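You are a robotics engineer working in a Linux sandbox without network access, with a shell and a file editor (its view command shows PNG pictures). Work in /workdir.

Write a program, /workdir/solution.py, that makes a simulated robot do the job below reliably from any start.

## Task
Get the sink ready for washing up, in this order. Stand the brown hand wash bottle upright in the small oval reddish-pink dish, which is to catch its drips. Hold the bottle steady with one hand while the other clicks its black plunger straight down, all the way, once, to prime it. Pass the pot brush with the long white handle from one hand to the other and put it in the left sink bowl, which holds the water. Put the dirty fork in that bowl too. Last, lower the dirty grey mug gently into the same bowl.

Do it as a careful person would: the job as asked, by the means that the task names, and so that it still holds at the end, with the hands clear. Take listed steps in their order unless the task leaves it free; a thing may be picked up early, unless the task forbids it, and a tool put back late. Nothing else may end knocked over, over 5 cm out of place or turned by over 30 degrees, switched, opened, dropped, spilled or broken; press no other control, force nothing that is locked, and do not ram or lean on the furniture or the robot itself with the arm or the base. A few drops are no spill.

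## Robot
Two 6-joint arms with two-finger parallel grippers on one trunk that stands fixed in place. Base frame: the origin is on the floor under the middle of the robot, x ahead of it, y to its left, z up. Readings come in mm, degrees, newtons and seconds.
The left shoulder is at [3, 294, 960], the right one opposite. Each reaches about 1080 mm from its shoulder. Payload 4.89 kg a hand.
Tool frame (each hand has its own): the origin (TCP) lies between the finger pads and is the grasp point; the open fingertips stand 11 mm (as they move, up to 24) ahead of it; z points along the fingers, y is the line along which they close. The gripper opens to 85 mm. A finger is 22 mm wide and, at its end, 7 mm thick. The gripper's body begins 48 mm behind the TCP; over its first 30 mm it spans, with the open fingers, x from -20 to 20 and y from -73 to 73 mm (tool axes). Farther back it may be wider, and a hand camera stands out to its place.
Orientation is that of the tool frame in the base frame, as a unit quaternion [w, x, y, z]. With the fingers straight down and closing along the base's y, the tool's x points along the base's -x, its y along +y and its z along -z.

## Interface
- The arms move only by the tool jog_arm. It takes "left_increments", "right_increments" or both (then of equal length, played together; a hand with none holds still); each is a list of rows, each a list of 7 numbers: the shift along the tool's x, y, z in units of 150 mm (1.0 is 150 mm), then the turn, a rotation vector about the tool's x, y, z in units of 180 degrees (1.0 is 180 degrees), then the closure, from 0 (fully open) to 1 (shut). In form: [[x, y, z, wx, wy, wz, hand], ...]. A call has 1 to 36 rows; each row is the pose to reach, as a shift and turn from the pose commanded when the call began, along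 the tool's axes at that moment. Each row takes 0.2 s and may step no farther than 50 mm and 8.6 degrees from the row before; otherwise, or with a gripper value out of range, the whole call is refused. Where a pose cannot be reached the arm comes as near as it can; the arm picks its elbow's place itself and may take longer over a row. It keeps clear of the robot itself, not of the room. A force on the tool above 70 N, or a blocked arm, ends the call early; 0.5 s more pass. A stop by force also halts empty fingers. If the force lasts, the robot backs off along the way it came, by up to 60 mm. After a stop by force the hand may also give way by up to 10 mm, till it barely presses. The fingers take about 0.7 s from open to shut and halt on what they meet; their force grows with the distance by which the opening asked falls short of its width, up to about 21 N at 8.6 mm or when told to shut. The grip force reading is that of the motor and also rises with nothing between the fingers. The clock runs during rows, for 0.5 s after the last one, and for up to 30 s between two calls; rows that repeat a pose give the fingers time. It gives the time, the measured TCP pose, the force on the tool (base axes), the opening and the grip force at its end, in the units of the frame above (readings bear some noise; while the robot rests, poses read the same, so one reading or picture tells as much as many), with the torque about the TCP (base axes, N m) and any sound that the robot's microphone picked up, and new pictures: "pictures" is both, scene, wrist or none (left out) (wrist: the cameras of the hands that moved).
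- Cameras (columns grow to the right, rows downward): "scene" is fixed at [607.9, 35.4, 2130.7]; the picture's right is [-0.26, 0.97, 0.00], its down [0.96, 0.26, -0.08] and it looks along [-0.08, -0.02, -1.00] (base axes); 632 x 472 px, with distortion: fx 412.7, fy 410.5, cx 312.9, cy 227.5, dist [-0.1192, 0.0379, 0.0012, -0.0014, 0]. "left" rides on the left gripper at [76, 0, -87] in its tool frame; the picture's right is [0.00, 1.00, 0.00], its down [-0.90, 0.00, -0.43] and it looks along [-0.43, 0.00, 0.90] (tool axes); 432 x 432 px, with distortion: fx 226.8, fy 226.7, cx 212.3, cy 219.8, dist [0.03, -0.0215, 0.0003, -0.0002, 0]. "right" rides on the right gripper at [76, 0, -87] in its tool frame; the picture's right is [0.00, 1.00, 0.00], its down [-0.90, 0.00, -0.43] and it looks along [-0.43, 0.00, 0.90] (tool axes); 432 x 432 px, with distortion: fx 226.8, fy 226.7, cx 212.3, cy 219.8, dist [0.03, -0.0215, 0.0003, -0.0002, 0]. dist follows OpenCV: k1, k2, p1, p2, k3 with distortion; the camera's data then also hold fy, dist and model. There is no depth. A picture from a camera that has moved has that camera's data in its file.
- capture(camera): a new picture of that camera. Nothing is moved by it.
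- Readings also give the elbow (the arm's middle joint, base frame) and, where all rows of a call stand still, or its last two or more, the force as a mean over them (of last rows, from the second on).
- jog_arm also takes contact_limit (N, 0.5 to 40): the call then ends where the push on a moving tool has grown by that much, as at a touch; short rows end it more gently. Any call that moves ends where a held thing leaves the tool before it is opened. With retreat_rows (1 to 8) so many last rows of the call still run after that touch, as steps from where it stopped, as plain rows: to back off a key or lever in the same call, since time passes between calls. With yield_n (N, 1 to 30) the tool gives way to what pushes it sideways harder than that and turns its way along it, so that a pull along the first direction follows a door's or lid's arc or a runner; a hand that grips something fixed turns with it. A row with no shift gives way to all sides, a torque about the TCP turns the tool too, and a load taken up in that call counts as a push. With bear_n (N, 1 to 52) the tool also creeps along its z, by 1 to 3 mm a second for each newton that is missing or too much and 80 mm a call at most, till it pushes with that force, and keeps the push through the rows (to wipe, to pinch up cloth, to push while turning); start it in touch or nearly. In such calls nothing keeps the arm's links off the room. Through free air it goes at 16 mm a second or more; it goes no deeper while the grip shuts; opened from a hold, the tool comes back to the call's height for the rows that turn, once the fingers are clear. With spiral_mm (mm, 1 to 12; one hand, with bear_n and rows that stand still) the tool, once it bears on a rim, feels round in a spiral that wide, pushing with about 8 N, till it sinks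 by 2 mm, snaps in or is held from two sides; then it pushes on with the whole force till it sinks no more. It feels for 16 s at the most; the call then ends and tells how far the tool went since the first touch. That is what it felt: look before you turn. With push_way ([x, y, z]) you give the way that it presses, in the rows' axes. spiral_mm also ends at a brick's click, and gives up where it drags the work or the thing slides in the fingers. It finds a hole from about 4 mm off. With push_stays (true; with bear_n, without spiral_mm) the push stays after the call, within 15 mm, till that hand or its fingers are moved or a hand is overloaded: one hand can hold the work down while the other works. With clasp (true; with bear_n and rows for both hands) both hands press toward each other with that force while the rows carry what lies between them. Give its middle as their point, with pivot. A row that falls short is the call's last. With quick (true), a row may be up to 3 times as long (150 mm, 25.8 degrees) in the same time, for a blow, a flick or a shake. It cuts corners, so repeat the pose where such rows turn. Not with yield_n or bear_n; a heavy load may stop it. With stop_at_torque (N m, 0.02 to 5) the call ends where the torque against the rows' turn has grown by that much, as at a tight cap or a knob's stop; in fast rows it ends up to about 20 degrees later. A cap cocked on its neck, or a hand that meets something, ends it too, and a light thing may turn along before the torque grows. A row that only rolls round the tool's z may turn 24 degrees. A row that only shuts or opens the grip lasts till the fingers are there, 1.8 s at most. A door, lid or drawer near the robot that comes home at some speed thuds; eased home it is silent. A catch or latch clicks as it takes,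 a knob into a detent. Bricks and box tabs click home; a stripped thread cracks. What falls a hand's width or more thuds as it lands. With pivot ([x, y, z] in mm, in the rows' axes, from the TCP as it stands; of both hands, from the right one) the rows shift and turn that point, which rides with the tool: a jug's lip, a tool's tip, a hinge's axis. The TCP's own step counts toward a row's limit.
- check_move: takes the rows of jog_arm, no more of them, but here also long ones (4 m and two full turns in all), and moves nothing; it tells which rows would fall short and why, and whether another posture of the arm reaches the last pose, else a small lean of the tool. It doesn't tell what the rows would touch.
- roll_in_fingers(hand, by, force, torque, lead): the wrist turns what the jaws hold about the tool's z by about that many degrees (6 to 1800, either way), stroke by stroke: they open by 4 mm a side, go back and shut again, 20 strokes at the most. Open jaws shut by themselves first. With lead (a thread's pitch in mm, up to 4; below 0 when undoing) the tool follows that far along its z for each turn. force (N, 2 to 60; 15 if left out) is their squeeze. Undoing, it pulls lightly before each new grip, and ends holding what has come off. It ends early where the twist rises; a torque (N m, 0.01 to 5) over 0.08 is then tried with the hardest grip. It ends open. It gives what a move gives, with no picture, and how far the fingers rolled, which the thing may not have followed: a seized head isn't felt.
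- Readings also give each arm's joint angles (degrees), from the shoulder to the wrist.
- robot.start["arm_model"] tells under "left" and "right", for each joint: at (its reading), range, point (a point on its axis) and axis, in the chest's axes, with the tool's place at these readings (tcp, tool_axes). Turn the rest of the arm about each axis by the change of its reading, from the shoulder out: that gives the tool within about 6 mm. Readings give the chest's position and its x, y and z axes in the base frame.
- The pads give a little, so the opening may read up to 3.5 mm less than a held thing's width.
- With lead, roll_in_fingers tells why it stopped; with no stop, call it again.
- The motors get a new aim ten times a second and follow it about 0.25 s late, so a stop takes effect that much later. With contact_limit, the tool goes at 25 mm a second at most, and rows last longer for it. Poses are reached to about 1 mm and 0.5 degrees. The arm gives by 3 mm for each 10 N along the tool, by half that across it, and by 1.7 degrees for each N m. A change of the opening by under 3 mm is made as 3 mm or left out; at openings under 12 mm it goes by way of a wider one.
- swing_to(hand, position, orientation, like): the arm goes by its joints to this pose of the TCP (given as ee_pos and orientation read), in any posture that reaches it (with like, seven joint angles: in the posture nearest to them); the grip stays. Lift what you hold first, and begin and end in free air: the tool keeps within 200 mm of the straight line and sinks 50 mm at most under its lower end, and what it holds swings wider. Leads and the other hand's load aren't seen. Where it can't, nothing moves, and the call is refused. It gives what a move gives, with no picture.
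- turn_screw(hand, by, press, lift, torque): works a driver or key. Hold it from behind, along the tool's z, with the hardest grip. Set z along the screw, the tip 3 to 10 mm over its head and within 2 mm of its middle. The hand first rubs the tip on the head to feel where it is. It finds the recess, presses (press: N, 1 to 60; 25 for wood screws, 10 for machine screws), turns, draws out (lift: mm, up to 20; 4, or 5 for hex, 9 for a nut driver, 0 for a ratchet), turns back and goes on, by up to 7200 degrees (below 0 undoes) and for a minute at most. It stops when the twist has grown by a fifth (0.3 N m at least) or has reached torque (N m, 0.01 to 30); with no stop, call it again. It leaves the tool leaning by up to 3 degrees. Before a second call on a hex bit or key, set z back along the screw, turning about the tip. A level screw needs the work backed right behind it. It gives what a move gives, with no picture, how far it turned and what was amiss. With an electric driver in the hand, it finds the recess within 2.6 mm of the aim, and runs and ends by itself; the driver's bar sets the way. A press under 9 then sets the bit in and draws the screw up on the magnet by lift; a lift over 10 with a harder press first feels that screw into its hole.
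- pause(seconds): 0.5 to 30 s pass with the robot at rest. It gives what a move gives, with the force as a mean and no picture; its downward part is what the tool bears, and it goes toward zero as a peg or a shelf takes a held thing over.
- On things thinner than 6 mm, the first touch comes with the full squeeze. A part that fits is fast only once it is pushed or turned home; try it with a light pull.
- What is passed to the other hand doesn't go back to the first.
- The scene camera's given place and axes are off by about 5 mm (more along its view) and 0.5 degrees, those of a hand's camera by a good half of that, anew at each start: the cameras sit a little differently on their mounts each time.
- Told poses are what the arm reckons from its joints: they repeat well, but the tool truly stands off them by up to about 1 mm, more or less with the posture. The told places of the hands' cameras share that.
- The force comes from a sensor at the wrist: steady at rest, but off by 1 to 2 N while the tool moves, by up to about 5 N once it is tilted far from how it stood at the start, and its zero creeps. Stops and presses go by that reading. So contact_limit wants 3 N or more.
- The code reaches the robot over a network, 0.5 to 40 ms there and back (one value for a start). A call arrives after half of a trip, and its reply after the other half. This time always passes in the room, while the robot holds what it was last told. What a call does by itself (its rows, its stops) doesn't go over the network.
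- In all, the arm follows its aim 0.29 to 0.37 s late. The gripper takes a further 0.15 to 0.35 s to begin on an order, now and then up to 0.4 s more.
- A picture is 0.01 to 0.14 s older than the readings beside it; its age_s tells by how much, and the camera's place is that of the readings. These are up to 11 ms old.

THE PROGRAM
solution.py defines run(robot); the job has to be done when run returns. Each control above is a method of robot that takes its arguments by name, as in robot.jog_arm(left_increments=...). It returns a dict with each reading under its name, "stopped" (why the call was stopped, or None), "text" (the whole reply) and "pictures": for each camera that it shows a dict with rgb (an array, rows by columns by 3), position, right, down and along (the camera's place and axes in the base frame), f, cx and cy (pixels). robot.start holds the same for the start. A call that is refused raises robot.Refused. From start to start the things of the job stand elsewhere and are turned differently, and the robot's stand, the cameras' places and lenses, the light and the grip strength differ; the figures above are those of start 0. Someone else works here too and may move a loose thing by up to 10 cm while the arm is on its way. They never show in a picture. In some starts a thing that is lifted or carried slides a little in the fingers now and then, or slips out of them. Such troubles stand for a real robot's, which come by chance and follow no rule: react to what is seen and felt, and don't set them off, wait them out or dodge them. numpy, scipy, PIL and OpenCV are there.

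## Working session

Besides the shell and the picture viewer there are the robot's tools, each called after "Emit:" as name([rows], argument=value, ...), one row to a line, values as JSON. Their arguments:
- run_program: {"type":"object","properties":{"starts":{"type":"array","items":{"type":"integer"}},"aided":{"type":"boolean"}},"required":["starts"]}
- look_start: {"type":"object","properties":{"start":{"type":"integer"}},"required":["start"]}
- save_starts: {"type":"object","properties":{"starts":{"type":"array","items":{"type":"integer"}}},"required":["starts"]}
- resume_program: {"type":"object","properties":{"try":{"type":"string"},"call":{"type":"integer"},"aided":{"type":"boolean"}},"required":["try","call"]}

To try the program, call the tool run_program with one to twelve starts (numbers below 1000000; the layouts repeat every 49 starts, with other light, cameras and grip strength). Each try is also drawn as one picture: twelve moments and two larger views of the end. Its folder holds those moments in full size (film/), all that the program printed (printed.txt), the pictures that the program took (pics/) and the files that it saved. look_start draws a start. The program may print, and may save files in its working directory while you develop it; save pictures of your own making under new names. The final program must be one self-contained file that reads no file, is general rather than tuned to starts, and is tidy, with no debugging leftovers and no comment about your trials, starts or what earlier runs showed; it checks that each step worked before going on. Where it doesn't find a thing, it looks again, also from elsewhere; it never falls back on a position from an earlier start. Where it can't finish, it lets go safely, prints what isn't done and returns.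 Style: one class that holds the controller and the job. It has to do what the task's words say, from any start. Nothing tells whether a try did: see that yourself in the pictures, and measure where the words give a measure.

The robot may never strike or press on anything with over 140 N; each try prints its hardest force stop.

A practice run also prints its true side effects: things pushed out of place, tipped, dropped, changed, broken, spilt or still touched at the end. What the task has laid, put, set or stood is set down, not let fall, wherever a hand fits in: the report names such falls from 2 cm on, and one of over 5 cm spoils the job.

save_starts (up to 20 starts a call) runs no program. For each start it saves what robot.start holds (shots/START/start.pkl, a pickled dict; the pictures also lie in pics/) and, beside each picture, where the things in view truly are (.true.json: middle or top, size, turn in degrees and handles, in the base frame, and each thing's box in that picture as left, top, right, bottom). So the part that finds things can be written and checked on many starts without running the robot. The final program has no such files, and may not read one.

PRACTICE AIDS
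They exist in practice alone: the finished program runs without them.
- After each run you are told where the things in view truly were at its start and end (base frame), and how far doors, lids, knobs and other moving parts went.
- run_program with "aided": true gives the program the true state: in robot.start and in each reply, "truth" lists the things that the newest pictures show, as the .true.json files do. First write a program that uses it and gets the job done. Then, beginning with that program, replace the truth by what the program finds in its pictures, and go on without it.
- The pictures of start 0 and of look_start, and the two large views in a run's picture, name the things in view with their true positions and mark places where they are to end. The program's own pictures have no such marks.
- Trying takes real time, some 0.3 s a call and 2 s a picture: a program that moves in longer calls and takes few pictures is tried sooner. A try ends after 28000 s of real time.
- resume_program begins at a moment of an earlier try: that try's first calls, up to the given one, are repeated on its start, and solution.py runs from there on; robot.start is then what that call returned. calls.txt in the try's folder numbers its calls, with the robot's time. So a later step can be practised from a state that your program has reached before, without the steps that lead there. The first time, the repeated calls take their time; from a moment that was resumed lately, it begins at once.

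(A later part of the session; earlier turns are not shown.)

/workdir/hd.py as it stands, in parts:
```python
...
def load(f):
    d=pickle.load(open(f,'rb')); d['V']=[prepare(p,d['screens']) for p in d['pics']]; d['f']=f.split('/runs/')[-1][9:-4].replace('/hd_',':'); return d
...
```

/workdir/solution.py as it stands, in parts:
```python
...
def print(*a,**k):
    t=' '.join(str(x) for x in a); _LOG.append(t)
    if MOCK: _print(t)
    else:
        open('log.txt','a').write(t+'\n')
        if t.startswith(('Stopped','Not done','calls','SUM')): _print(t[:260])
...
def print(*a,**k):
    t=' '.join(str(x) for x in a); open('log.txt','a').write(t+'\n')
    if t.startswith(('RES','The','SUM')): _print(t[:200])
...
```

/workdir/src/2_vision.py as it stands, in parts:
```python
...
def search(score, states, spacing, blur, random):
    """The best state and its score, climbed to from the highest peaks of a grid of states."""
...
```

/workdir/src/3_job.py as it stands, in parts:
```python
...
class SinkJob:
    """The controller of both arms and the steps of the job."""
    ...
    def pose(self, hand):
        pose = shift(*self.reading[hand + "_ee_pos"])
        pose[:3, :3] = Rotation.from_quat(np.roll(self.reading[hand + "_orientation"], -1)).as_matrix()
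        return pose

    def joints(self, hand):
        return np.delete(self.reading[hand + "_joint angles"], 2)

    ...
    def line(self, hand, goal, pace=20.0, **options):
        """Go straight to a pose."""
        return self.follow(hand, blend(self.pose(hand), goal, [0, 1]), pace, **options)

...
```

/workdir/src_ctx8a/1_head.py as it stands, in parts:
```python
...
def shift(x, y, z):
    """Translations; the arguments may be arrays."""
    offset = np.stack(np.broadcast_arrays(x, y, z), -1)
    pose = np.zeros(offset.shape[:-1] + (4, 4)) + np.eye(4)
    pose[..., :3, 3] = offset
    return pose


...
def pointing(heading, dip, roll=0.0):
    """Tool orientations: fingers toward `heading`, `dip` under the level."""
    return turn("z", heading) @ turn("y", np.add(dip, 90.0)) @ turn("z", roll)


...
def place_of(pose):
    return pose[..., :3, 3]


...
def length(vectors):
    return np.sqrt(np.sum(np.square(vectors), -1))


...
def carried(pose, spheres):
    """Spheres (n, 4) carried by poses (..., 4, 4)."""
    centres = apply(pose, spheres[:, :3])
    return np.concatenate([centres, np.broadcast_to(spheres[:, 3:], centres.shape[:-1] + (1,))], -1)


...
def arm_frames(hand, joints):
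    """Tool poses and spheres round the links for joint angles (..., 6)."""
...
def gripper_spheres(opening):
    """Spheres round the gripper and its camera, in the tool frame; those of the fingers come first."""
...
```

```bash
cd /workdir && cut -c1-220 runs/042_start1/log.txt | head -120
```

```text
   sink [734.3 201.4  -0. ] [738.0, 205.0, 751.0] mount {'left': array([-1.4,  1. , -1.7]), 'right': array([-0.8, -4.2, -0.5])}
#4 t7.1 R play<travel<<genexpr><park n17  p[ 329.5 -479.4 1280.4] F[1.  0.6 0.2] M[-0.06, 0.14, -0.01] w85.2 g0.1  
#5 t10.9 L play<travel<<genexpr><look_at n15  p[ 544.1  758.4 1167.4] F[0.6 0.8 0.3] M[-0.13, 0.11, 0.02] w85.2 g0.1  
#6 spot mug left ok match 12.2 0.7s K[-223.2  745.9   27.3] err [ 2.5 -0.2  0. ] 0 tilt 0
#7 t15.9 L play<travel<<genexpr><look_at n18  p[ 535.   569.9 1118.4] F[0.1 0.3 0.3] M[-0.03, 0.03, -0.01] w85.2 g0.1  
#8 spot dish left ok match 14.5 0.2s K[-258.3  294.2  -69.6] err [0.3 1.9 0. ] -178 tilt 0
#9 t19.8 L play<travel<<genexpr><look_at n14  p[ 851.2  326.8 1200. ] F[-0.4  2.   0.3] M[-0.25, -0.03, -0.17] w85.2 g0.1  
#10 spot bottle left ok match 9.7 0.3s K[ 284.4  178.3 -148.7] err [-0.3  4.   0. ] 87 tilt 0
#11 t24.7 L play<travel<<genexpr><park n19  p[ 330.7  639.7 1282.3] F[0.  1.  0.3] M[-0.15, 0.03, -0.02] w85.2 g0.1  
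#12 t29.2 R play<travel<<genexpr><look_at n19  p[ 473.7 -102.1 1115.6] F[ 0.1  0.6 -0.1] M[-0.07, 0.01, 0.0] w85.2 g0.1  
#13 spot fork right ok match 11.1 4.4s K[-263.9 -411.6  -91.3] err [ 1.1 -1.7  0. ] -0 tilt 0
#14 t38.1 R play<travel<<genexpr><park n19  p[ 331.2 -479.8 1280.6] F[1.2 0.7 0.1] M[-0.1, 0.17, 0.0] w85.2 g0.0  
#15 t42.5 L play<travel<<genexpr><look_at n18  p[ 465.9  549.3 1116.8] F[0.3 0.3 0.4] M[-0.05, 0.06, -0.01] w85.2 g0.2  
#16 spot dish left ok match 15.3 0.3s K[-255.8  292.6  -73.3] moved 3.0 4 err [-2.  0.  0.] 179 tilt 0
#17 t46.9 L play<travel<<genexpr><look_at n17  p[ 895.4  334.1 1200. ] F[-0.5  1.8  0.1] M[-0.21, -0.03, -0.16] w85.2 g0.1  
#18 spot bottle left ok match 12.4 0.4s K[ 284.9  178.4 -142.1] moved 0.4 7 err [-0.4  3.6  0. ] 94 tilt 0
   grip bottle left gaps 25 -1 6 ahead 8 z[ 66.1  66.8 -34.2] x[-24.  -24.3 -94. ] q[  5.2  62.1  39.2 161.4 136.5  22.6] 0.1s
#19 t49.2 L play<set_fingers<grasp<lift n2  p[ 895.3  334.3 1200.1] F[-0.7  1.5  0.2] M[-0.18, -0.04, -0.15] w44.4 g0.1  
#20 t51.7 L play<travel<grasp<lift n9  p[ 957.8  317.2 1115.8] F[-0.4  1.7  0.9] M[-0.17, 0.11, -0.14] w44.4 g0.0  
#21 spot bottle left ok match 12.7 0.4s K[ 286.2  178.5 -142.1] moved 1.4 0 err [-1.1  2.4  0. ] 94 tilt 0
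#22 t55.4 L play<follow<line<feel n13 {'contact_limit': 6} p[ 990.   349.9 1099.7] F[-0.2  1.1  0.7] M[-0.14, 0.1, -0.08] w44.4 g0.1  
#23 spot bottle left ok match 11.4 0.4s K[ 286.7  177.8 -142.1] moved 0.8 0 err [-2.   2.4  0. ] 94 tilt 0
#24 t59.1 L play<follow<line<feel n11 {'contact_limit': 6} p[1014.6  372.2 1087.8] F[-1.7  2.3  0.5] M[-0.16, 0.12, -0.09] w44.0 g0.1 stopped in row 11 (left hand): the force on the tool changed by as much as was asked; 
#25 spot bottle left ok match 10.5 0.4s K[ 288.1  179.4 -142.1] moved 2.2 0 err [-1.4  0.3  0. ] 94 tilt 0
#26 t60.6 L play<follow<line<back_off n2  p[1013.9  370.7 1087.9] F[-1.   2.5  0.4] M[-0.14, 0.07, -0.08] w44.0 g0.1  
#27 t62.2 L play<set_fingers<pinch<grasp n2  p[1013.6  370.7 1088.2] F[-0.3  2.   1.2] M[-0.13, 0.06, -0.13] w26.4 g31.3  
#28 t63.7 L play<follow<line<lift n4  p[1013.3  370.8 1101.3] F[-1.2  1.3 -3. ] M[-0.15, 0.1, -0.12] w26.4 g31.9  
#29 t65.6 L play<follow<line<back_off n6  p[ 980.6  337.8 1118.9] F[-0.1  1.5 -1.8] M[-0.17, 0.14, -0.12] w26.4 g32.1  
#30 t67.1 L play<follow<line<lift n4  p[ 980.9  337.9 1143.7] F[-0.3  1.7 -2.3] M[-0.14, 0.06, -0.15] w26.4 g31.8  
   berth bottle left K[-256.  293.  914.] yaw -7 tilt 0 cost 5.8 sep -43 armgap 82 q[  4.  16.  97.  41. 157. 163.]
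   route left margin 30 FAILED 5.1s
   route left margin 20 FAILED 4.6s
   route left margin 12 FAILED 4.5s
#31 t84.3 L play<travel<put_down<move n29  p[ 900.3  317.5 1158.2] F[-0.3  1.4 -1.5] M[-0.21, 0.14, -0.09] w26.4 g32.0  
SUM !!! NOT OK 31 left 447 45 None
t: 84.3
left_ee_pos: [900.3, 317.5, 1158.2]
left_orientation: [0.483, -0.441, 0.692, 0.303]
left_contact_force: [-0.3, 1.4, -1.5]
left_moment: [-0.21, 0.14, -0.09]
left_width: 26.4
left_grip_force: 32.0
left_joint angles: [12.9, 48.3, 0.0, 49.0, 127.5, 156.2, 58.0]
left_elbow: [367.8, 341.9, 1242.9]
left hand out of reach, approached as far as the arm can: row 6 (row 6: the arm would meet the robot's body; short by 13.0 mm and 3.0 degrees)
right_ee_pos: [331.1, -479.8, 1280.6]
right_orientation: [0.001, 0.001, 1.0, 0.0]
right_contact_force: [1.0, 0.1, -0.3]
right_moment: [-0.03, 0.14, 0.0]
right_width: 85.2
right_grip_force: 0.0
right_joint angles: [-41.4, -28.3, 0.0, 89.6, 61.3, 89.9, -41.3]
right_elbow: [-86.1, -282.1, 1334.0]
left joints allow a turn about the tool's z of: [150.0, -10.0]
chest position: [0.2, 0.0, 960.2]
chest axes: [[1.0, 0.0, -0.0001], [0.0, 1.0, -0.0001], [0.0001, 0.0001, 1.0]]
SUM again   berth bottle left K[-256.  293.  914.] yaw -60 tilt 0 cost 11.6 sep -43 armgap 55 q[  1.  13. 143. 234. 146.   8.]
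#32 t85.6 L play<travel<put_down<move n24  p[ 897.4  318.9 1159.5] F[ 0.3  1.3 -2.2] M[-0.11, 0.1, 0.01] w26.4 g32.2  
SUM !!! NOT OK 32 left 457 17 None
t: 85.6
left_ee_pos: [897.4, 318.9, 1159.5]
left_orientation: [0.483, -0.441, 0.693, 0.303]
left_contact_force: [0.3, 1.3, -2.2]
left_moment: [-0.11, 0.1, 0.01]
left_width: 26.4
left_grip_force: 32.2
left_joint angles: [12.8, 47.8, 0.0, 49.8, 127.8, 156.2, 57.9]
left_elbow: [365.1, 342.9, 1246.0]
left hand out of reach, approached as far as the arm can: row 1 (row 1: the arm would meet the robot's body; short by 6.0 mm and 0.0 degrees)
right_ee_pos: [331.1, -479.8, 1280.6]
right_orientation: [0.001, 0.001, 1.0, 0.0]
right_contact_force: [1.1, 0.5, -0.5]
right_moment: [-0.08, 0.16, 0.01]
right_width: 85.2
right_grip_force: 0.0
right_joint angles: [-41.3, -28.3, 0.0, 89.6, 61.3, 89.9, -41.3]
right_elbow: [-86.1, -282.1, 1334.0]
left joints allow a turn about the tool's z of: [150.0, -10.0]
chest position: [0.1, 0.0, 960.2]
chest axes: [[1.0, 0.0, -0.0001], [0.0, 1.0, 0.0], [0.0001, 0.0, 1.0]]
#33 t86.8 L play<travel<put_down<move n21  p[ 897.5  318.8 1159.5] F[ 0.3  1.3 -2.1] M[-0.13, 0.11, 0.0] w26.4 g32.0  
SUM !!! NOT OK 33 left 457 17 None
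t: 86.8
left_ee_pos: [897.5, 318.8, 1159.5]
left_orientation: [0.483, -0.441, 0.693, 0.303]
left_contact_force: [0.3, 1.3, -2.1]
left_moment: [-0.13, 0.11, 0.0]
left_width: 26.4
left_grip_force: 32.0
left_joint angles: [12.9, 47.8, 0.0, 49.8, 127.8, 156.2, 57.9]
left_elbow: [365.1, 342.9, 1246.0]
left hand out of reach, approached as far as the arm can: row 1 (row 1: the arm would meet the robot's body; short by 9.0 mm and 0.0 degrees)
right_ee_pos: [331.2, -479.8, 1280.6]
right_orientation: [0.001, 0.001, 1.0, 0.0]
right_contact_force: [1.2, 0.3, -0.4]
right_moment: [-0.05, 0.17, 0.0]
right_width: 85.2
right_grip_force: 0.1
right_joint angles: [-41.4, -28.3, 0.0, 89.6, 61.3, 89.9, -41.3]
right_elbow: [-86.1, -282.1, 1334.0]
left joints allow a turn about the tool's z of: [150.0, -10.0]
chest position: [0.2, 0.0, 960.2]
chest axes: [[1.0, 0.0, -0.0001], [0.0, 1.0, 0.0], [0.0001, 0.0, 1.0]]
#34 t88.2 L play<travel<put_down<move n22  p[ 897.5  318.8 1159.5] F[ 0.2  1.4 -2.2] M[-0.12, 0.09, -0.02] w26.4 g32.3  
SUM !!! NOT OK 34 left 457 17 None
t: 88.2
left_ee_pos: [897.5, 318.8, 1159.5]
left_orientation: [0.483, -0.441, 0.693, 0.303]
left_contact_force: [0.2, 1.4, -2.2]
left_moment: [-0.12, 0.09, -0.02]
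left_width: 26.4
left_grip_force: 32.3
left_joint angles: [12.9, 47.8, 0.0, 49.8, 127.8, 156.2, 57.9]
left_elbow: [365.1, 342.9, 1246.0]
left hand out of reach, approached as far as the arm can: row 1 (row 1: the arm would meet the robot's body; short by 9.0 mm and 0.0 degrees)
right_ee_pos: [331.2, -479.8, 1280.6]
right_orientation: [0.001, 0.001, 1.0, 0.0]
right_contact_force: [1.1, 0.5, -0.4]
right_moment: [-0.09, 0.16, 0.01]
right_width: 85.2
```

```bash
cd /workdir && grep -l "meet the robot" runs/*/log.txt runs/*/calls.txt runs/*/printed.txt 2>/dev/null; for f in $(grep -l "meet the robot" runs/*/log.txt); do echo $f; grep -B3 "meet the robot" $f | grep -E "angles" | sort | uniq | head -8; done; head -5 runs/038_start131/calls.txt | cut -c1-300; ls runs/038_start131
```

```text
runs/036_start1/log.txt
runs/041_start136/log.txt
runs/042_start1/log.txt
runs/036_start1/log.txt
left_joint angles: [13.0, 21.5, 0.0, 92.7, 144.2, 156.3, 58.4]
left_joint angles: [13.0, 21.5, 0.0, 92.7, 144.2, 156.4, 58.4]
runs/041_start136/log.txt
right_joint angles: [53.1, 13.7, 0.0, 101.4, 157.2, 157.2, 39.3]
runs/042_start1/log.txt
left_joint angles: [12.8, 47.8, 0.0, 49.8, 127.8, 156.2, 57.9]
left_joint angles: [12.9, 47.8, 0.0, 49.8, 127.8, 156.2, 57.9]
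left_joint angles: [12.9, 48.3, 0.0, 49.0, 127.5, 156.2, 58.0]
left_joint angles: [3.6, -0.4, 0.0, 136.6, 176.8, 156.9, 47.8]
left_joint angles: [4.0, -0.6, 0.0, 136.5, 175.6, 157.2, 48.3]
1 0.7 s capture
2 0.9 s capture
3 1.2 s capture
4 7.5 s jog_arm
5 10.5 s jog_arm
calls.txt
film
film.png
pics
printed.txt
solution.py
```

```bash
cd /workdir && grep -E "^#[0-9]+ t|NOT OK|berth|route|angles|out of reach|HELD|sits|take" runs/042_start1/log.txt | cut -c1-200 | sed -n 38,110p | grep -v "right_joint"
```

```text
#34 t88.2 L play<travel<put_down<move n22  p[ 897.5  318.8 1159.5] F[ 0.2  1.4 -2.2] M[-0.12, 0.09, -0.02] w26.4 g32.3  
SUM !!! NOT OK 34 left 457 17 None
left_joint angles: [12.9, 47.8, 0.0, 49.8, 127.8, 156.2, 57.9]
left hand out of reach, approached as far as the arm can: row 1 (row 1: the arm would meet the robot's body; short by 9.0 mm and 0.0 degrees)
#35 t89.8 L play<travel<put_down<move n21  p[ 897.5  318.8 1159.5] F[ 0.4  1.1 -2.2] M[-0.12, 0.11, 0.01] w26.4 g32.2  
SUM !!! NOT OK 35 left 457 17 None
left_joint angles: [12.9, 47.8, 0.0, 49.8, 127.8, 156.2, 57.9]
left hand out of reach, approached as far as the arm can: row 1 (row 1: the arm would meet the robot's body; short by 8.0 mm and 0.0 degrees)
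SUM again   berth bottle left K[-256.  293.  914.] yaw -7 tilt 0 cost 21.7 sep -43 armgap 82 q[  4.  16.  97.  41. 157. 163.]
   route left margin 30 FAILED 5.6s
   route left margin 20 FAILED 4.5s
#36 t101.9 L play<travel<put_down<move n22  p[ 897.5  318.8 1159.5] F[ 0.4  1.4 -1.8] M[-0.17, 0.14, 0.0] w26.4 g32.4  
SUM !!! NOT OK 36 left 444 45 None
left_joint angles: [12.9, 47.8, 0.0, 49.8, 127.8, 156.2, 57.9]
left hand out of reach, approached as far as the arm can: row 1 (row 1: the arm would meet the robot's body; short by 9.0 mm and 1.0 degrees)
#37 t104.0 L play<travel<put_down<move n25  p[ 897.5  318.8 1159.5] F[ 0.3  1.2 -2.2] M[-0.11, 0.09, -0.01] w26.4 g31.6  
SUM !!! NOT OK 37 left 444 45 None
left_joint angles: [12.9, 47.8, 0.0, 49.8, 127.8, 156.2, 57.9]
left hand out of reach, approached as far as the arm can: row 1 (row 1: the arm would meet the robot's body; short by 5.0 mm and 1.0 degrees)
SUM again   berth bottle left K[-256.  293.  914.] yaw -60 tilt 0 cost 27.6 sep -43 armgap 55 q[  1.  13. 143. 234. 146.   8.]
#38 t110.5 L play<travel<put_down<move n25  p[ 469.   480.6 1163.1] F[-0.2  1.1 -1.7] M[-0.18, 0.14, -0.08] w26.4 g31.9  
#39 t117.0 R play<travel<<genexpr><look_at n28  p[ 561.8  349.3 1102.1] F[-1.   2.2 -1.4] M[-0.02, -0.02, 0.03] w85.2 g0.1  
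#41 HELD bottle change 31 mm 16 deg tilt 11 off-side 27 centre err [1.7 3.9 0. ] true tilt 9
#43 t120.5 L play<follow<line<guide_bottle n9  p[ 470.6  484.  1128.7] F[ 0.1  1.4 -1.7] M[-0.18, 0.11, -0.03] w26.4 g31.0  
#45 HELD bottle change 1 mm 3 deg tilt 1 off-side 38 centre err [ 1.2  2.7 -1.1] true tilt 1
#47 t123.2 L play<follow<line<guide_bottle n4  p[ 471.4  485.5 1113.5] F[-0.5  1.2 -1.4] M[-0.21, 0.1, -0.09] w26.4 g31.3  
#48 t125.8 L play<follow<line<feel n12 {'contact_limit': 4.0} p[ 471.5  485.1 1093.6] F[-0.4  0.9  1.8] M[-0.15, 0.04, -0.11] w26.4 g32.4 stopped in row 10 (left hand): the force on the tool changed b
#50 HELD bottle change 1 mm 5 deg tilt 0 off-side 41 centre err [ 1.1  2.6 -0.9] true tilt 2
   sits True [-0.2 -2.5  4.1] tilt 0.3
#52 t128.7 L play<set_fingers<release<put_down n2  p[ 471.4  485.  1093.5] F[-0.2  1.   1.3] M[-0.22, 0.14, -0.03] w44.4 g0.3  
#53 t129.6 L play<follow<line<back_off n9  p[ 470.9  482.9 1094.8] F[-0.5  1.3  1.4] M[-0.24, 0.12, -0.08] w44.4 g0.0  
SUM !!! NOT OK 53 left 83 0 None
left_joint angles: [3.6, -0.4, 0.0, 136.6, 176.8, 156.9, 47.8]
left hand out of reach, approached as far as the arm can: row 1 (row 1: the arm would meet the robot's body; short by 7.0 mm and 0.0 degrees)
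#54 t136.3 R play<travel<<genexpr><park n29  p[ 329.9 -479.3 1281.2] F[0.4 1.3 0.5] M[-0.18, 0.05, 0.01] w85.2 g0.1  
   route left margin 30 FAILED 2.3s
#55 t140.3 L play<travel<<genexpr><look_at n12  p[ 470.2  481.  1094.8] F[-0.1  1.2  0.9] M[-0.16, 0.11, -0.06] w44.4 g0.1  
SUM !!! NOT OK 55 left 153 33 None
left_joint angles: [4.0, -0.6, 0.0, 136.5, 175.6, 157.2, 48.3]
left hand out of reach, approached as far as the arm can: row 1 (row 1: the arm would meet the robot's body; short by 7.0 mm and 2.0 degrees)
#56 t145.6 L play<travel<<genexpr><look_at n20  p[ 409.9  383.8 1197.2] F[0.3 1.2 0.1] M[-0.15, 0.07, -0.03] w44.4 g0.1  
#59 t154.3 L play<travel<<genexpr><park n17  p[ 329.6  640.1 1280.4] F[0.4 0.6 0.3] M[-0.09, 0.07, -0.02] w44.4 g0.0  
#60 t159.8 R play<travel<<genexpr><look_at n23  p[ 696.4 -266.5  948.3] F[0.5 0.5 0. ] M[-0.07, 0.06, 0.0] w85.2 g0.1  
#62 t188.2 R play<set_fingers<grasp<lift n2  p[ 696.5 -266.4  948.5] F[ 0.3  0.8 -0.2] M[-0.11, 0.03, 0.0] w40.0 g0.1  
#63 t191.5 R play<travel<grasp<lift n12  p[ 763.  -284.3  856.1] F[-0.2  1.  -0.1] M[-0.13, -0.03, 0.04] w40.0 g0.1  
#65 t196.0 R play<follow<line<feel n13 {'contact_limit': 6} p[ 749.8 -283.   812.1] F[-0.7  1.  -0.5] M[-0.12, -0.09, 0.04] w40.0 g0.1  
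#67 t200.2 R play<follow<line<feel n11 {'contact_limit': 6} p[ 744.9 -279.3  778.7] F[-1.   1.1  1. ] M[-0.14, -0.14, 0.04] w40.0 g0.1 stopped in row 11 (right hand): the force on the tool changed by 
#69 t202.4 R play<follow<line<back_off n2  p[ 744.7 -279.3  779.7] F[-1.1  0.6 -0.7] M[-0.06, -0.14, 0.01] w40.0 g0.1  
#70 t204.0 R play<set_fingers<pinch<grasp n2  p[ 744.7 -279.3  779.6] F[-1.   0.6 -0.5] M[-0.07, -0.15, 0.01] w11.6 g31.4  
#71 t205.5 R play<follow<line<lift n4  p[ 745.7 -279.5  793.5] F[-0.2  0.8 -1.8] M[-0.1, 0.02, 0.01] w11.6 g32.0  
#72 t207.4 R play<follow<line<back_off n6  p[ 760.  -283.   841.6] F[-0.7  1.3 -1.1] M[-0.17, -0.06, 0.03] w11.6 g31.6  
#73 t210.3 L play<set_fingers<lift<move_brush n2  p[ 329.6  640.  1280.4] F[0.5 0.2 0.4] M[-0.02, 0.08, 0.0] w40.4 g0.1  
#74 t218.7 R play<travel<lift<move_brush n28  p[ 550.5 -163.3 1086.9] F[-0.7  0.8 -0.6] M[-0.11, -0.11, 0.05] w11.2 g32.3  
#75 t225.0 R play<travel<lift<move_brush n28  p[ 622.6  235.1 1014.4] F[ 0.9  0.8 -0.3] M[-0.1, 0.12, 0.0] w11.2 g31.7  
#76 t228.6 L play<travel<<genexpr><look_at n14  p[ 464.7  292.3 1132.7] F[-0.6  0.8 -0.5] M[-0.11, -0.1, -0.04] w40.4 g0.1  
#78 HELD brush change 13 mm 11 deg tilt 11 off-side 19 centre err [ 3.6 -0.9 -7.8] true tilt 9
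#79 t233.4 L play<travel<<genexpr><park n15  p[ 330.8  640.1 1281. ] F[0.  0.  0.8] M[0.0, 0.0, -0.01] w40.4 g0.1  
#80 t238.1 L play<travel<lift<move_brush n18  p[ 663.1  318.3 1084.8] F[0.1 0.  0.7] M[0.03, 0.03, -0.02] w40.4 g0.1  
#81 t243.4 L play<follow<line<feel n23 {'contact_limit': 6} p[ 638.6  309.4 1004.6] F[ 0.3 -0.1 -0.1] M[0.01, 0.07, -0.01] w40.4 g0.1  
#82 t244.9 L play<set_fingers<pinch<lift n2  p[ 639.5  309.3 1005.3] F[ 2.7 -0.1  1.5] M[-0.01, 0.05, -0.01] w16.8 g31.5  
#83 t246.4 R play<set_fingers<lift<move_brush n2  p[ 622.3  234.7 1014.5] F[1.1 0.2 0.4] M[-0.04, 0.17, 0.01] w15.6 g0.0  
#84 t248.3 L play<follow<line<lift n6  p[ 638.7  311.9 1019.1] F[ 0.3  0.1 -0.1] M[0.05, 0.06, -0.02] w16.8 g31.9  
#85 t249.8 R play<set_fingers<lift<move_brush n2  p[ 621.5  234.9 1014.4] F[-1.4  0.5 -0.4] M[-0.11, 0.14, 0.46] w9.6 g31.5  
#86 t250.7 L play<set_fingers<lift<move_brush n2  p[ 638.3  312.1 1019.1] F[0.9 0.3 0.4] M[-0.04, 0.14, -0.01] w40.0 g0.0 stopped in row 1 (right hand): the held thing left the tool; the commanded pos
SUM !!! NOT OK 86 left 1 0 stopped in row 1 (right hand): the held thing left the tool; the commanded pose is now the measured one
left_joint angles: [-1.7, 21.2, 0.0, 80.3, 87.1, 92.3, -97.5]
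```

```bash
cd /workdir && cat build.sh && cat > probe2.py <<'EOF'


def run(robot):
    import pickle
    job=SinkJob(robot); out=[]
    hand='left'
    def check(Q):
        T=arm_frames(hand,np.array(Q))[0]; steps=np.linalg.inv(job.pose(hand))@T
        rows=np.c_[place_of(steps)/150,Rotation.from_matrix(steps[:,:3,:3]).as_rotvec()/np.pi,np.zeros(len(T))]
        try: r=robot.check_move(left_increments=rows.tolist())['text']
        except robot.Refused as e: r='REFUSED '+str(e)
        out.append((np.array(Q),r)); return r
    # right arm out of the way
    job.line('right',shift(300,-600,1350)@pointing(0,90),30)
    q0=job.joints(hand).copy(); print(q0)
    for q4 in (70,140,210):
        for q6 in range(-170,171,10):
            a=np.array([0,10,70,q4,140,q6]); b=a.copy(); b[4]=174
            Q=list(np.linspace(q0,a,12)[1:])+list(np.linspace(a,b,18)[1:])
            r=check(Q)
            if q4==70 and q6 in (0,50): print(q6,r[:900])
    pickle.dump(out,open('map.pkl','wb'))
EOF
cat src/1_head.py src/2_vision.py src/3_job.py probe2.py > solution.py
```

```text
#!/bin/sh
cd /workdir
cat src/1_head.py src/2_vision.py src/3_job.py > solution.py
[ "$1" = dev ] && cat dev.py >> solution.py
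python3 -c "import ast;ast.parse(open('solution.py').read())" && wc -l solution.py
```

Emit:
run_program(starts=[0], aided=true)

```text
start 0: the program ran to its end; ended at 6 s after 106 calls; force stops 0; side effects: none; picture: runs/043_start0/film.png
truly, at the start (base frame, mm): hand wash bottle middle [883.0, 87.0, 1007.0], turned 45.0 degrees; trinket dish middle [349.0, 94.0, 919.0], turned -107.0 degrees; black hand wash pump middle [885.0, 85.0, 1122.0], slid to -0.0 (shut 0.0, open 12.0); pot brush middle [639.0, -572.0, 770.0], turned 12.0 degrees; left sink bowl top [638.0, -95.0, 751.0], turned -90.0 degrees; dirty fork middle [368.0, -297.0, 921.0], turned -84.0 degrees; dirty mug middle [369.0, 418.0, 957.0], turned 45.0 degrees
truly, at the end (base frame, mm): hand wash bottle middle [883.0, 87.0, 1007.0], turned 45.0 degrees; trinket dish middle [349.0, 94.0, 919.0], turned -107.0 degrees; black hand wash pump middle [885.0, 85.0, 1122.0], slid to -0.0 (shut 0.0, open 12.0); pot brush middle [639.0, -572.0, 770.0], turned 12.0 degrees; left sink bowl top [638.0, -95.0, 751.0], turned -90.0 degrees; dirty fork middle [368.0, -297.0, 921.0], turned -84.0 degrees; dirty mug middle [369.0, 418.0, 957.0], turned 45.0 degrees; vinegar jug cap middle [526.0, -919.0, 1219.0], turned -89.0 degrees
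truly, parts that move: black hand wash pump slides from 0 (shut) to 12 (open) mm: -0 at the start, -0 to -0 on the way, -0 at the end
[24.6 -7.5 71.1 63.6 90.  24.6]
0 left hand would fall short: row 28 (row 28: joint 5 at its end (1 is at the shoulder); short by 9.0 mm and 4.0 degrees; another posture of the arm reaches the last pose)
50 left hand would fall short: row 17, 18, 19, 20, 21, 22, 23, 24, 25, 26, 27, 28 (row 17: the arm would meet the robot's body; short by 11.0 mm and 3.0 degrees; another posture of the arm reaches the last pose)
```

```bash
cd /workdir && python3 - <<'EOF'
import pickle,re
out=pickle.load(open('runs/043_start0/map.pkl','rb'))
for Q,r in out:
    m=re.search(r'\(row (\d+): ([^;]*);',r)
    if not m: print(Q[-1],r[:100]); continue
    i=int(m.group(1))-1
    if 'joint 5' not in m.group(2): print(Q[-1].round(),Q[i].round(1),m.group(2),re.search(r'short by[^;]*',r).group(0))
    else: print(Q[-1][[3,5]],'j5 at',Q[i][4])
EOF
```

```text
[  70. -170.] j5 at 174.0
[  70. -160.] j5 at 174.0
[   0.   10.   70.   70.  174. -150.] [   0.   10.   70.   70.  154. -150.] the arm would meet the robot's body short by 8.0 mm and 2.0 degrees
[   0.   10.   70.   70.  174. -140.] [   0.   10.   70.   70.  150. -140.] the arm would meet the robot's body short by 3.0 mm and 1.0 degrees
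[   0.   10.   70.   70.  174. -130.] [   0.   10.   70.   70.  152. -130.] the arm would meet the robot's body short by 11.0 mm and 3.0 degrees
[   0.   10.   70.   70.  174. -120.] [   0.   10.   70.   70.  150. -120.] the arm would meet the robot's body short by 3.0 mm and 1.0 degrees
[   0.   10.   70.   70.  174. -110.] [   0.   10.   70.   70.  152. -110.] the arm would meet the robot's body short by 11.0 mm and 3.0 degrees
[   0.   10.   70.   70.  174. -100.] [   0.   10.   70.   70.  154. -100.] the arm would meet the robot's body short by 11.0 mm and 2.0 degrees
[  0.  10.  70.  70. 174. -90.] [  0.  10.  70.  70. 156. -90.] the arm would meet the robot's body short by 5.0 mm and 1.0 degrees
[  0.  10.  70.  70. 174. -80.] [  0.  10.  70.  70. 160. -80.] the arm would meet the robot's body short by 5.0 mm and 1.0 degrees
[  0.  10.  70.  70. 174. -70.] [  0.  10.  70.  70. 164. -70.] the arm would meet the robot's body short by 3.0 mm and 1.0 degrees
[  0.  10.  70.  70. 174. -60.] [  0.  10.  70.  70. 170. -60.] the arm would meet the robot's body short by 7.0 mm and 2.0 degrees
[ 70. -50.] j5 at 174.0
[ 70. -40.] j5 at 174.0
[ 70. -30.] j5 at 174.0
[ 70. -20.] j5 at 174.0
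[ 70. -10.] j5 at 174.0
[70.  0.] j5 at 174.0
[70. 10.] j5 at 174.0
[70. 20.] j5 at 174.0
[  0.  10.  70.  70. 174.  30.] [  0.  10.  70.  70. 154.  30.] the arm would meet the robot's body short by 9.0 mm and 2.0 degrees
[  0.  10.  70.  70. 174.  40.] [  0.  10.  70.  70. 150.  40.] the arm would meet the robot's body short by 3.0 mm and 1.0 degrees
[  0.  10.  70.  70. 174.  50.] [  0.  10.  70.  70. 152.  50.] the arm would meet the robot's body short by 11.0 mm and 3.0 degrees
[  0.  10.  70.  70. 174.  60.] [  0.  10.  70.  70. 150.  60.] the arm would meet the robot's body short by 3.0 mm and 1.0 degrees
[  0.  10.  70.  70. 174.  70.] [  0.  10.  70.  70. 152.  70.] the arm would meet the robot's body short by 11.0 mm and 3.0 degrees
[  0.  10.  70.  70. 174.  80.] [  0.  10.  70.  70. 154.  80.] the arm would meet the robot's body short by 11.0 mm and 2.0 degrees
[  0.  10.  70.  70. 174.  90.] [  0.  10.  70.  70. 156.  90.] the arm would meet the robot's body short by 5.0 mm and 1.0 degrees
[  0.  10.  70.  70. 174. 100.] [  0.  10.  70.  70. 160. 100.] the arm would meet the robot's body short by 5.0 mm and 1.0 degrees
[  0.  10.  70.  70. 174. 110.] [  0.  10.  70.  70. 164. 110.] the arm would meet the robot's body short by 3.0 mm and 1.0 degrees
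[  0.  10.  70.  70. 174. 120.] [  0.  10.  70.  70. 170. 120.] the arm would meet the robot's body short by 6.0 mm and 1.0 degrees
[ 70. 130.] j5 at 174.0
[ 70. 140.] j5 at 174.0
[ 70. 150.] j5 at 174.0
[ 70. 160.] j5 at 174.0
[ 70. 170.] j5 at 174.0
[ 140. -170.] j5 at 172.0
[ 140. -160.] j5 at 172.0
[   0.   10.   70.  140.  174. -150.] [   0.   10.   70.  140.  152. -150.] the arm would meet the robot's body short by 8.0 mm and 2.0 degrees
[   0.   10.   70.  140.  174. -140.] [   0.   10.   70.  140.  148. -140.] the arm would meet the robot's body short by 9.0 mm and 2.0 degrees
[   0.   10.   70.  140.  174. -130.] [   0.   10.   70.  140.  148. -130.] the arm would meet the robot's body short by 11.0 mm and 3.0 degrees
[   0.   10.   70.  140.  174. -120.] [   0.   10.   70.  140.  148. -120.] the arm would meet the robot's body short by 9.0 mm and 2.0 degrees
[   0.   10.   70.  140.  174. -110.] [   0.   10.   70.  140.  148. -110.] the arm would meet the robot's body short by 11.0 mm and 3.0 degrees
[   0.   10.   70.  140.  174. -100.] [   0.   10.   70.  140.  150. -100.] the arm would meet the robot's body short by 11.0 mm and 2.0 degrees
[  0.  10.  70. 140. 174. -90.] [  0.  10.  70. 140. 152. -90.] the arm would meet the robot's body short by 6.0 mm and 2.0 degrees
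[  0.  10.  70. 140. 174. -80.] [  0.  10.  70. 140. 156. -80.] the arm would meet the robot's body short by 6.0 mm and 1.0 degrees
[  0.  10.  70. 140. 174. -70.] [  0.  10.  70. 140. 160. -70.] the arm would meet the robot's body short by 3.0 mm and 1.0 degrees
[  0.  10.  70. 140. 174. -60.] [  0.  10.  70. 140. 166. -60.] the arm would meet the robot's body short by 6.0 mm and 1.0 degrees
[140. -50.] j5 at 172.0
[140. -40.] j5 at 172.0
[140. -30.] j5 at 172.0
[140. -20.] j5 at 172.0
[140. -10.] j5 at 172.0
[140.   0.] j5 at 172.0
[140.  10.] j5 at 172.0
[140.  20.] j5 at 172.0
[  0.  10.  70. 140. 174.  30.] [  0.  10.  70. 140. 152.  30.] the arm would meet the robot's body short by 10.0 mm and 2.0 degrees
[  0.  10.  70. 140. 174.  40.] [  0.  10.  70. 140. 148.  40.] the arm would meet the robot's body short by 9.0 mm and 2.0 degrees
[  0.  10.  70. 140. 174.  50.] [  0.  10.  70. 140. 148.  50.] the arm would meet the robot's body short by 11.0 mm and 3.0 degrees
[  0.  10.  70. 140. 174.  60.] [  0.  10.  70. 140. 148.  60.] the arm would meet the robot's body short by 9.0 mm and 2.0 degrees
[  0.  10.  70. 140. 174.  70.] [  0.  10.  70. 140. 148.  70.] the arm would meet the robot's body short by 11.0 mm and 3.0 degrees
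[  0.  10.  70. 140. 174.  80.] [  0.  10.  70. 140. 150.  80.] the arm would meet the robot's body short by 11.0 mm and 3.0 degrees
[  0.  10.  70. 140. 174.  90.] [  0.  10.  70. 140. 152.  90.] the arm would meet the robot's body short by 6.0 mm and 1.0 degrees
[  0.  10.  70. 140. 174. 100.] [  0.  10.  70. 140. 156. 100.] the arm would meet the robot's body short by 6.0 mm and 2.0 degrees
[  0.  10.  70. 140. 174. 110.] [  0.  10.  70. 140. 160. 110.] the arm would meet the robot's body short by 3.0 mm and 1.0 degrees
[  0.  10.  70. 140. 174. 120.] [  0.  10.  70. 140. 166. 120.] the arm would meet the robot's body short by 6.0 mm and 2.0 degrees
[  0.  10.  70. 140. 174. 130.] [  0.  10.  70. 140. 168. 130.] joint 3 at its end (1 is at the shoulder) short by 6.0 mm and 215.0 degrees
[  0.  10.  70. 140. 174. 140.] [  0.  10.  70. 140. 156. 140.] joint 3 at its end (1 is at the shoulder) short by 6.0 mm and 217.0 degrees
[  0.  10.  70. 140. 174. 150.] [  0.  10.  70. 140. 140. 150.] joint 3 at its end (1 is at the shoulder) short by 26.0 mm and 220.0 degrees
[  0.  10.  70. 140. 174. 160.] [  0.  10.  70. 140. 140. 160.] joint 3 at its end (1 is at the shoulder) short by 26.0 mm and 213.0 degrees
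[  0.  10.  70. 140. 174. 170.] [  0.  10.  70. 140. 140. 170.] joint 3 at its end (1 is at the shoulder) short by 25.0 mm and 206.0 degrees
[   0.   10.   70.  210.  174. -170.] [   0.   10.   70.  210.  164. -170.] the arm would meet the robot's body short by 3.0 mm and 1.0 degrees
[   0.   10.   70.  210.  174. -160.] [   0.   10.   70.  210.  160. -160.] the arm would meet the robot's body short by 3.0 mm and 1.0 degrees
[   0.   10.   70.  210.  174. -150.] [   0.   10.   70.  210.  158. -150.] the arm would meet the robot's body short by 10.0 mm and 2.0 degrees
[   0.   10.   70.  210.  174. -140.] [   0.   10.   70.  210.  154. -140.] the arm would meet the robot's body short by 5.0 mm and 1.0 degrees
[   0.   10.   70.  210.  174. -130.] [   0.   10.   70.  210.  152. -130.] the arm would meet the robot's body short by 5.0 mm and 1.0 degrees
[   0.   10.   70.  210.  174. -120.] [   0.   10.   70.  210.  152. -120.] the arm would meet the robot's body short by 3.0 mm and 1.0 degrees
[   0.   10.   70.  210.  174. -110.] [   0.   10.   70.  210.  152. -110.] the arm would meet the robot's body short by 5.0 mm and 1.0 degrees
[   0.   10.   70.  210.  174. -100.] [   0.   10.   70.  210.  152. -100.] the arm would meet the robot's body short by 3.0 mm and 1.0 degrees
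[  0.  10.  70. 210. 174. -90.] [  0.  10.  70. 210. 156. -90.] the arm would meet the robot's body short by 9.0 mm and 2.0 degrees
[  0.  10.  70. 210. 174. -80.] [  0.  10.  70. 210. 160. -80.] the arm would meet the robot's body short by 9.0 mm and 2.0 degrees
[  0.  10.  70. 210. 174. -70.] [  0.  10.  70. 210. 164. -70.] the arm would meet the robot's body short by 5.0 mm and 1.0 degrees
[  0.  10.  70. 210. 174. -60.] [  0.  10.  70. 210. 170. -60.] the arm would meet the robot's body short by 5.0 mm and 1.0 degrees
[210. -50.] j5 at 172.0
[210. -40.] j5 at 172.0
[210. -30.] j5 at 172.0
[210. -20.] j5 at 172.0
[210. -10.] j5 at 172.0
[  0.  10.  70. 210. 174.   0.] [  0.  10.  70. 210. 170.   0.] the arm would meet the robot's body short by 5.0 mm and 1.0 degrees
[  0.  10.  70. 210. 174.  10.] [  0.  10.  70. 210. 164.  10.] the arm would meet the robot's body short by 4.0 mm and 1.0 degrees
[  0.  10.  70. 210. 174.  20.] [  0.  10.  70. 210. 160.  20.] the arm would meet the robot's body short by 3.0 mm and 1.0 degrees
[  0.  10.  70. 210. 174.  30.] [  0.  10.  70. 210. 158.  30.] the arm would meet the robot's body short by 10.0 mm and 2.0 degrees
[  0.  10.  70. 210. 174.  40.] [  0.  10.  70. 210. 154.  40.] the arm would meet the robot's body short by 5.0 mm and 1.0 degrees
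[  0.  10.  70. 210. 174.  50.] [  0.  10.  70. 210. 152.  50.] the arm would meet the robot's body short by 5.0 mm and 1.0 degrees
[  0.  10.  70. 210. 174.  60.] [  0.  10.  70. 210. 152.  60.] the arm would meet the robot's body short by 4.0 mm and 1.0 degrees
[  0.  10.  70. 210. 174.  70.] [  0.  10.  70. 210. 152.  70.] the arm would meet the robot's body short by 5.0 mm and 1.0 degrees
[  0.  10.  70. 210. 174.  80.] [  0.  10.  70. 210. 150.  80.] joint 3 at its end (1 is at the shoulder) short by 5.0 mm and 228.0 degrees
[  0.  10.  70. 210. 174.  90.] [  0.  10.  70. 210. 142.  90.] joint 3 at its end (1 is at the shoulder) short by 5.0 mm and 234.0 degrees
[  0.  10.  70. 210. 174. 100.] [  0.  10.  70. 210. 140. 100.] joint 3 at its end (1 is at the shoulder) short by 33.0 mm and 232.0 degrees
[  0.  10.  70. 210. 174. 110.] [  0.  10.  70. 210. 140. 110.] joint 3 at its end (1 is at the shoulder) short by 33.0 mm and 229.0 degrees
[  0.  10.  70. 210. 174. 120.] [  0.  10.  70. 210. 140. 120.] joint 3 at its end (1 is at the shoulder) short by 32.0 mm and 224.0 degrees
[  0.  10.  70. 210. 174. 130.] [  2.2   8.4  70.1 196.7 135.5 120.4] joint 3 at its end (1 is at the shoulder) short by 34.0 mm and 239.0 degrees
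[  0.  10.  70. 210. 174. 140.] [  2.2   8.4  70.1 196.7 135.5 129.5] joint 3 at its end (1 is at the shoulder) short by 34.0 mm and 235.0 degrees
[  0.  10.  70. 210. 174. 150.] [  2.2   8.4  70.1 196.7 135.5 138.6] joint 3 at its end (1 is at the shoulder) short by 33.0 mm and 231.0 degrees
[  0.  10.  70. 210. 174. 160.] [  4.5   6.8  70.2 183.4 130.9 135.4] joint 3 at its end (1 is at the shoulder) short by 36.0 mm and 243.0 degrees
[  0.  10.  70. 210. 174. 170.] [  4.5   6.8  70.2 183.4 130.9 143.6] joint 3 at its end (1 is at the shoulder) short by 36.0 mm and 240.0 degrees
```

```bash
cd /workdir && cat src/1_head.py > v/h.py && python3 - <<'EOF'
import sys; sys.path.insert(0,'v')
from h import *
import pickle,re
np.set_printoptions(precision=0,suppress=True,linewidth=200)
out=pickle.load(open('runs/043_start0/map.pkl','rb'))
cases=[]
for Q,r in out:
    m=re.search(r'\(row (\d+): ([^;]*); short by ([\d.]+) mm',r)
    if 'body' in m.group(2) and Q[-1][5]>=0:
        q=Q[int(m.group(1))-1].copy(); q[4]-=float(m.group(3))/4.2; cases.append((q,85))
cases+=[(np.array(q),w) for q,w in [([13.0,21.5,92.7,144.2,156.3,58.4],26),([53.1,13.7,101.4,157.2,157.2,39.3],40),([12.8,47.8,49.8,127.8,156.2,57.9],26),([3.6,-0.4,136.6,176.8,156.9,47.8],44)]]
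for q,w in cases:
    T,L=arm_frames('left',q); G=carried(T,gripper_spheres(w))
    D=length(G[:,None,:3]-L[None,:,:3])-G[:,3:]-L[:,3]
    D=D[:,:19]; i,j=np.unravel_index(D.argmin(),D.shape)
    print(q[3:],w,'min',D.min().round(),'grip',i,'link',j,'fingers',D[:32,13:19].min(0),'body',D[32:37,13:19].min(0),'cam',D[37:,13:19].min(0))
EOF
```

```text
[ 70. 152.  30.] 85 min 1.0 grip 28 link 16 fingers [194. 136.  79.   1.  28.  63.] body [197. 141.  87.  16.  16.  30.] cam [147.  98.  58.  27.  26.  41.]
[ 70. 149.  40.] 85 min -2.0 grip 28 link 16 fingers [183. 125.  70.  -2.  23.  58.] body [197. 141.  87.  19.  18.  31.] cam [159. 112.  75.  44.  38.  49.]
[ 70. 149.  50.] 85 min -5.0 grip 28 link 16 fingers [174. 117.  62.  -5.  19.  54.] body [193. 137.  85.  18.  18.  31.] cam [172. 126.  89.  53.  46.  55.]
[ 70. 149.  60.] 85 min -4.0 grip 30 link 16 fingers [167. 111.  58.  -4.  18.  51.] body [190. 135.  83.  18.  18.  31.] cam [185. 140. 103.  48.  55.  62.]
[ 70. 149.  70.] 85 min -3.0 grip 30 link 16 fingers [162. 107.  56.  -3.  18.  49.] body [188. 133.  81.  18.  18.  31.] cam [199. 154. 117.  41.  49.  69.]
[ 70. 151.  80.] 85 min -3.0 grip 30 link 16 fingers [160. 105.  55.  -3.  17.  49.] body [187. 132.  80.  17.  16.  31.] cam [212. 166. 114.  32.  41.  64.]
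[ 70. 155.  90.] 85 min -2.0 grip 30 link 16 fingers [160. 105.  53.  -2.  16.  48.] body [186. 131.  79.  13.  14.  30.] cam [224. 165. 107.  23.  34.  58.]
[ 70. 159. 100.] 85 min -2.0 grip 30 link 16 fingers [161. 105.  53.  -2.  16.  48.] body [187. 131.  78.   9.  11.  28.] cam [218. 159. 100.  15.  26.  52.]
[ 70. 163. 110.] 85 min -1.0 grip 30 link 16 fingers [163. 107.  55.  -1.  18.  49.] body [189. 132.  78.   6.   9.  27.] cam [213. 154.  94.   7.  19.  46.]
[ 70. 169. 120.] 85 min -0.0 grip 30 link 16 fingers [167. 111.  58.  -0.  19.  51.] body [192. 134.  79.   3.   7.  27.] cam [209. 149.  89.   1.  13.  41.]
[140. 150.  30.] 85 min 3.0 grip 28 link 16 fingers [204. 145.  87.   3.  29.  63.] body [222. 163. 104.  19.  17.  31.] cam [231. 172. 114.  31.  29.  42.]
[140. 146.  40.] 85 min 2.0 grip 28 link 16 fingers [209. 149.  90.   2.  26.  59.] body [227. 168. 109.  23.  20.  32.] cam [250. 192. 134.  50.  42.  51.]
[140. 145.  50.] 85 min 2.0 grip 28 link 16 fingers [210. 150.  90.   2.  23.  55.] body [227. 168. 109.  23.  21.  33.] cam [255. 197. 139.  58.  51.  57.]
[140. 146.  60.] 85 min 1.0 grip 30 link 16 fingers [209. 149.  89.   1.  21.  52.] body [227. 168. 109.  23.  20.  32.] cam [247. 189. 132.  50.  56.  64.]
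[140. 145.  70.] 85 min 4.0 grip 30 link 16 fingers [212. 152.  93.   4.  22.  51.] body [227. 168. 109.  24.  21.  33.] cam [240. 182. 125.  43.  50.  70.]
[140. 147.  80.] 85 min 5.0 grip 30 link 16 fingers [213. 153.  93.   5.  21.  50.] body [225. 166. 107.  22.  19.  32.] cam [231. 173. 115.  34.  43.  64.]
[140. 151.  90.] 85 min 6.0 grip 30 link 16 fingers [213. 154.  94.   6.  20.  49.] body [221. 161. 103.  18.  17.  31.] cam [220. 162. 105.  25.  35.  58.]
[140. 155. 100.] 85 min 7.0 grip 30 link 16 fingers [214. 154.  95.   7.  21.  49.] body [215. 156.  98.  14.  14.  30.] cam [209. 151.  94.  16.  27.  52.]
[140. 159. 110.] 85 min 7.0 grip 40 link 16 fingers [215. 155.  95.   7.  22.  51.] body [209. 150.  92.   9.  11.  28.] cam [197. 140.  83.   7.  19.  46.]
[140. 165. 120.] 85 min 0.0 grip 40 link 16 fingers [215. 156.  96.   7.  23.  53.] body [202. 144.  86.   5.   8.  27.] cam [186. 129.  73.   0.  13.  41.]
[210. 169.   0.] 85 min -49.0 grip 37 link 16 fingers [80. 34. 13. 34. 55. 85.] body [104.  57.  20.   2.   7.  27.] cam [134.  83.  26. -49. -20.  19.]
[210. 163.  10.] 85 min -25.0 grip 37 link 16 fingers [97. 50. 17. 20. 44. 77.] body [117.  68.  30.   6.   9.  28.] cam [139. 100.  52. -25.  -9.  23.]
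[210. 159.  20.] 85 min -3.0 grip 37 link 16 fingers [110.  60.  21.   8.  35.  69.] body [125.  76.  37.   9.  11.  28.] cam [140. 100.  69.  -3.   5.  30.]
[210. 156.  30.] 85 min -1.0 grip 28 link 16 fingers [125.  72.  30.  -1.  27.  63.] body [132.  83.  44.  13.  13.  29.] cam [140. 100.  74.  19.  20.  39.]
[210. 153.  40.] 85 min -6.0 grip 28 link 16 fingers [138.  84.  37.  -6.  21.  57.] body [137.  88.  49.  14.  15.  30.] cam [140.  99.  71.  38.  34.  47.]
[210. 151.  50.] 85 min -7.0 grip 28 link 16 fingers [151.  96.  45.  -7.  18.  53.] body [141.  92.  52.  16.  17.  31.] cam [139.  96.  67.  51.  45.  54.]
[210. 151.  60.] 85 min -7.0 grip 30 link 16 fingers [159. 103.  50.  -7.  16.  50.] body [141.  92.  52.  15.  16.  31.] cam [134.  90.  60.  47.  53.  61.]
[210. 151.  70.] 85 min -6.0 grip 30 link 16 fingers [169. 112.  58.  -6.  17.  49.] body [141.  92.  52.  16.  17.  31.] cam [131.  85.  54.  40.  48.  68.]
[144. 156.  58.] 26 min 3.0 grip 28 link 16 fingers [203. 144.  87.   3.  32.  68.] body [211. 152.  94.   8.  13.  29.] cam [230. 174. 120.  46.  45.  57.]
[157. 157.  39.] 40 min 3.0 grip 28 link 16 fingers [192. 134.  78.   3.  34.  71.] body [200. 142.  87.  10.  12.  29.] cam [228. 173. 115.  28.  28.  44.]
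[128. 156.  58.] 26 min 3.0 grip 28 link 16 fingers [206. 147.  89.   3.  32.  68.] body [216. 156.  97.   8.  13.  29.] cam [245. 187. 129.  47.  45.  57.]
[177. 157.  48.] 44 min -1.0 grip 28 link 16 fingers [176. 120.  67.  -1.  30.  66.] body [179. 125.  74.   8.  12.  29.] cam [192. 142.  99.  38.  35.  49.]
```

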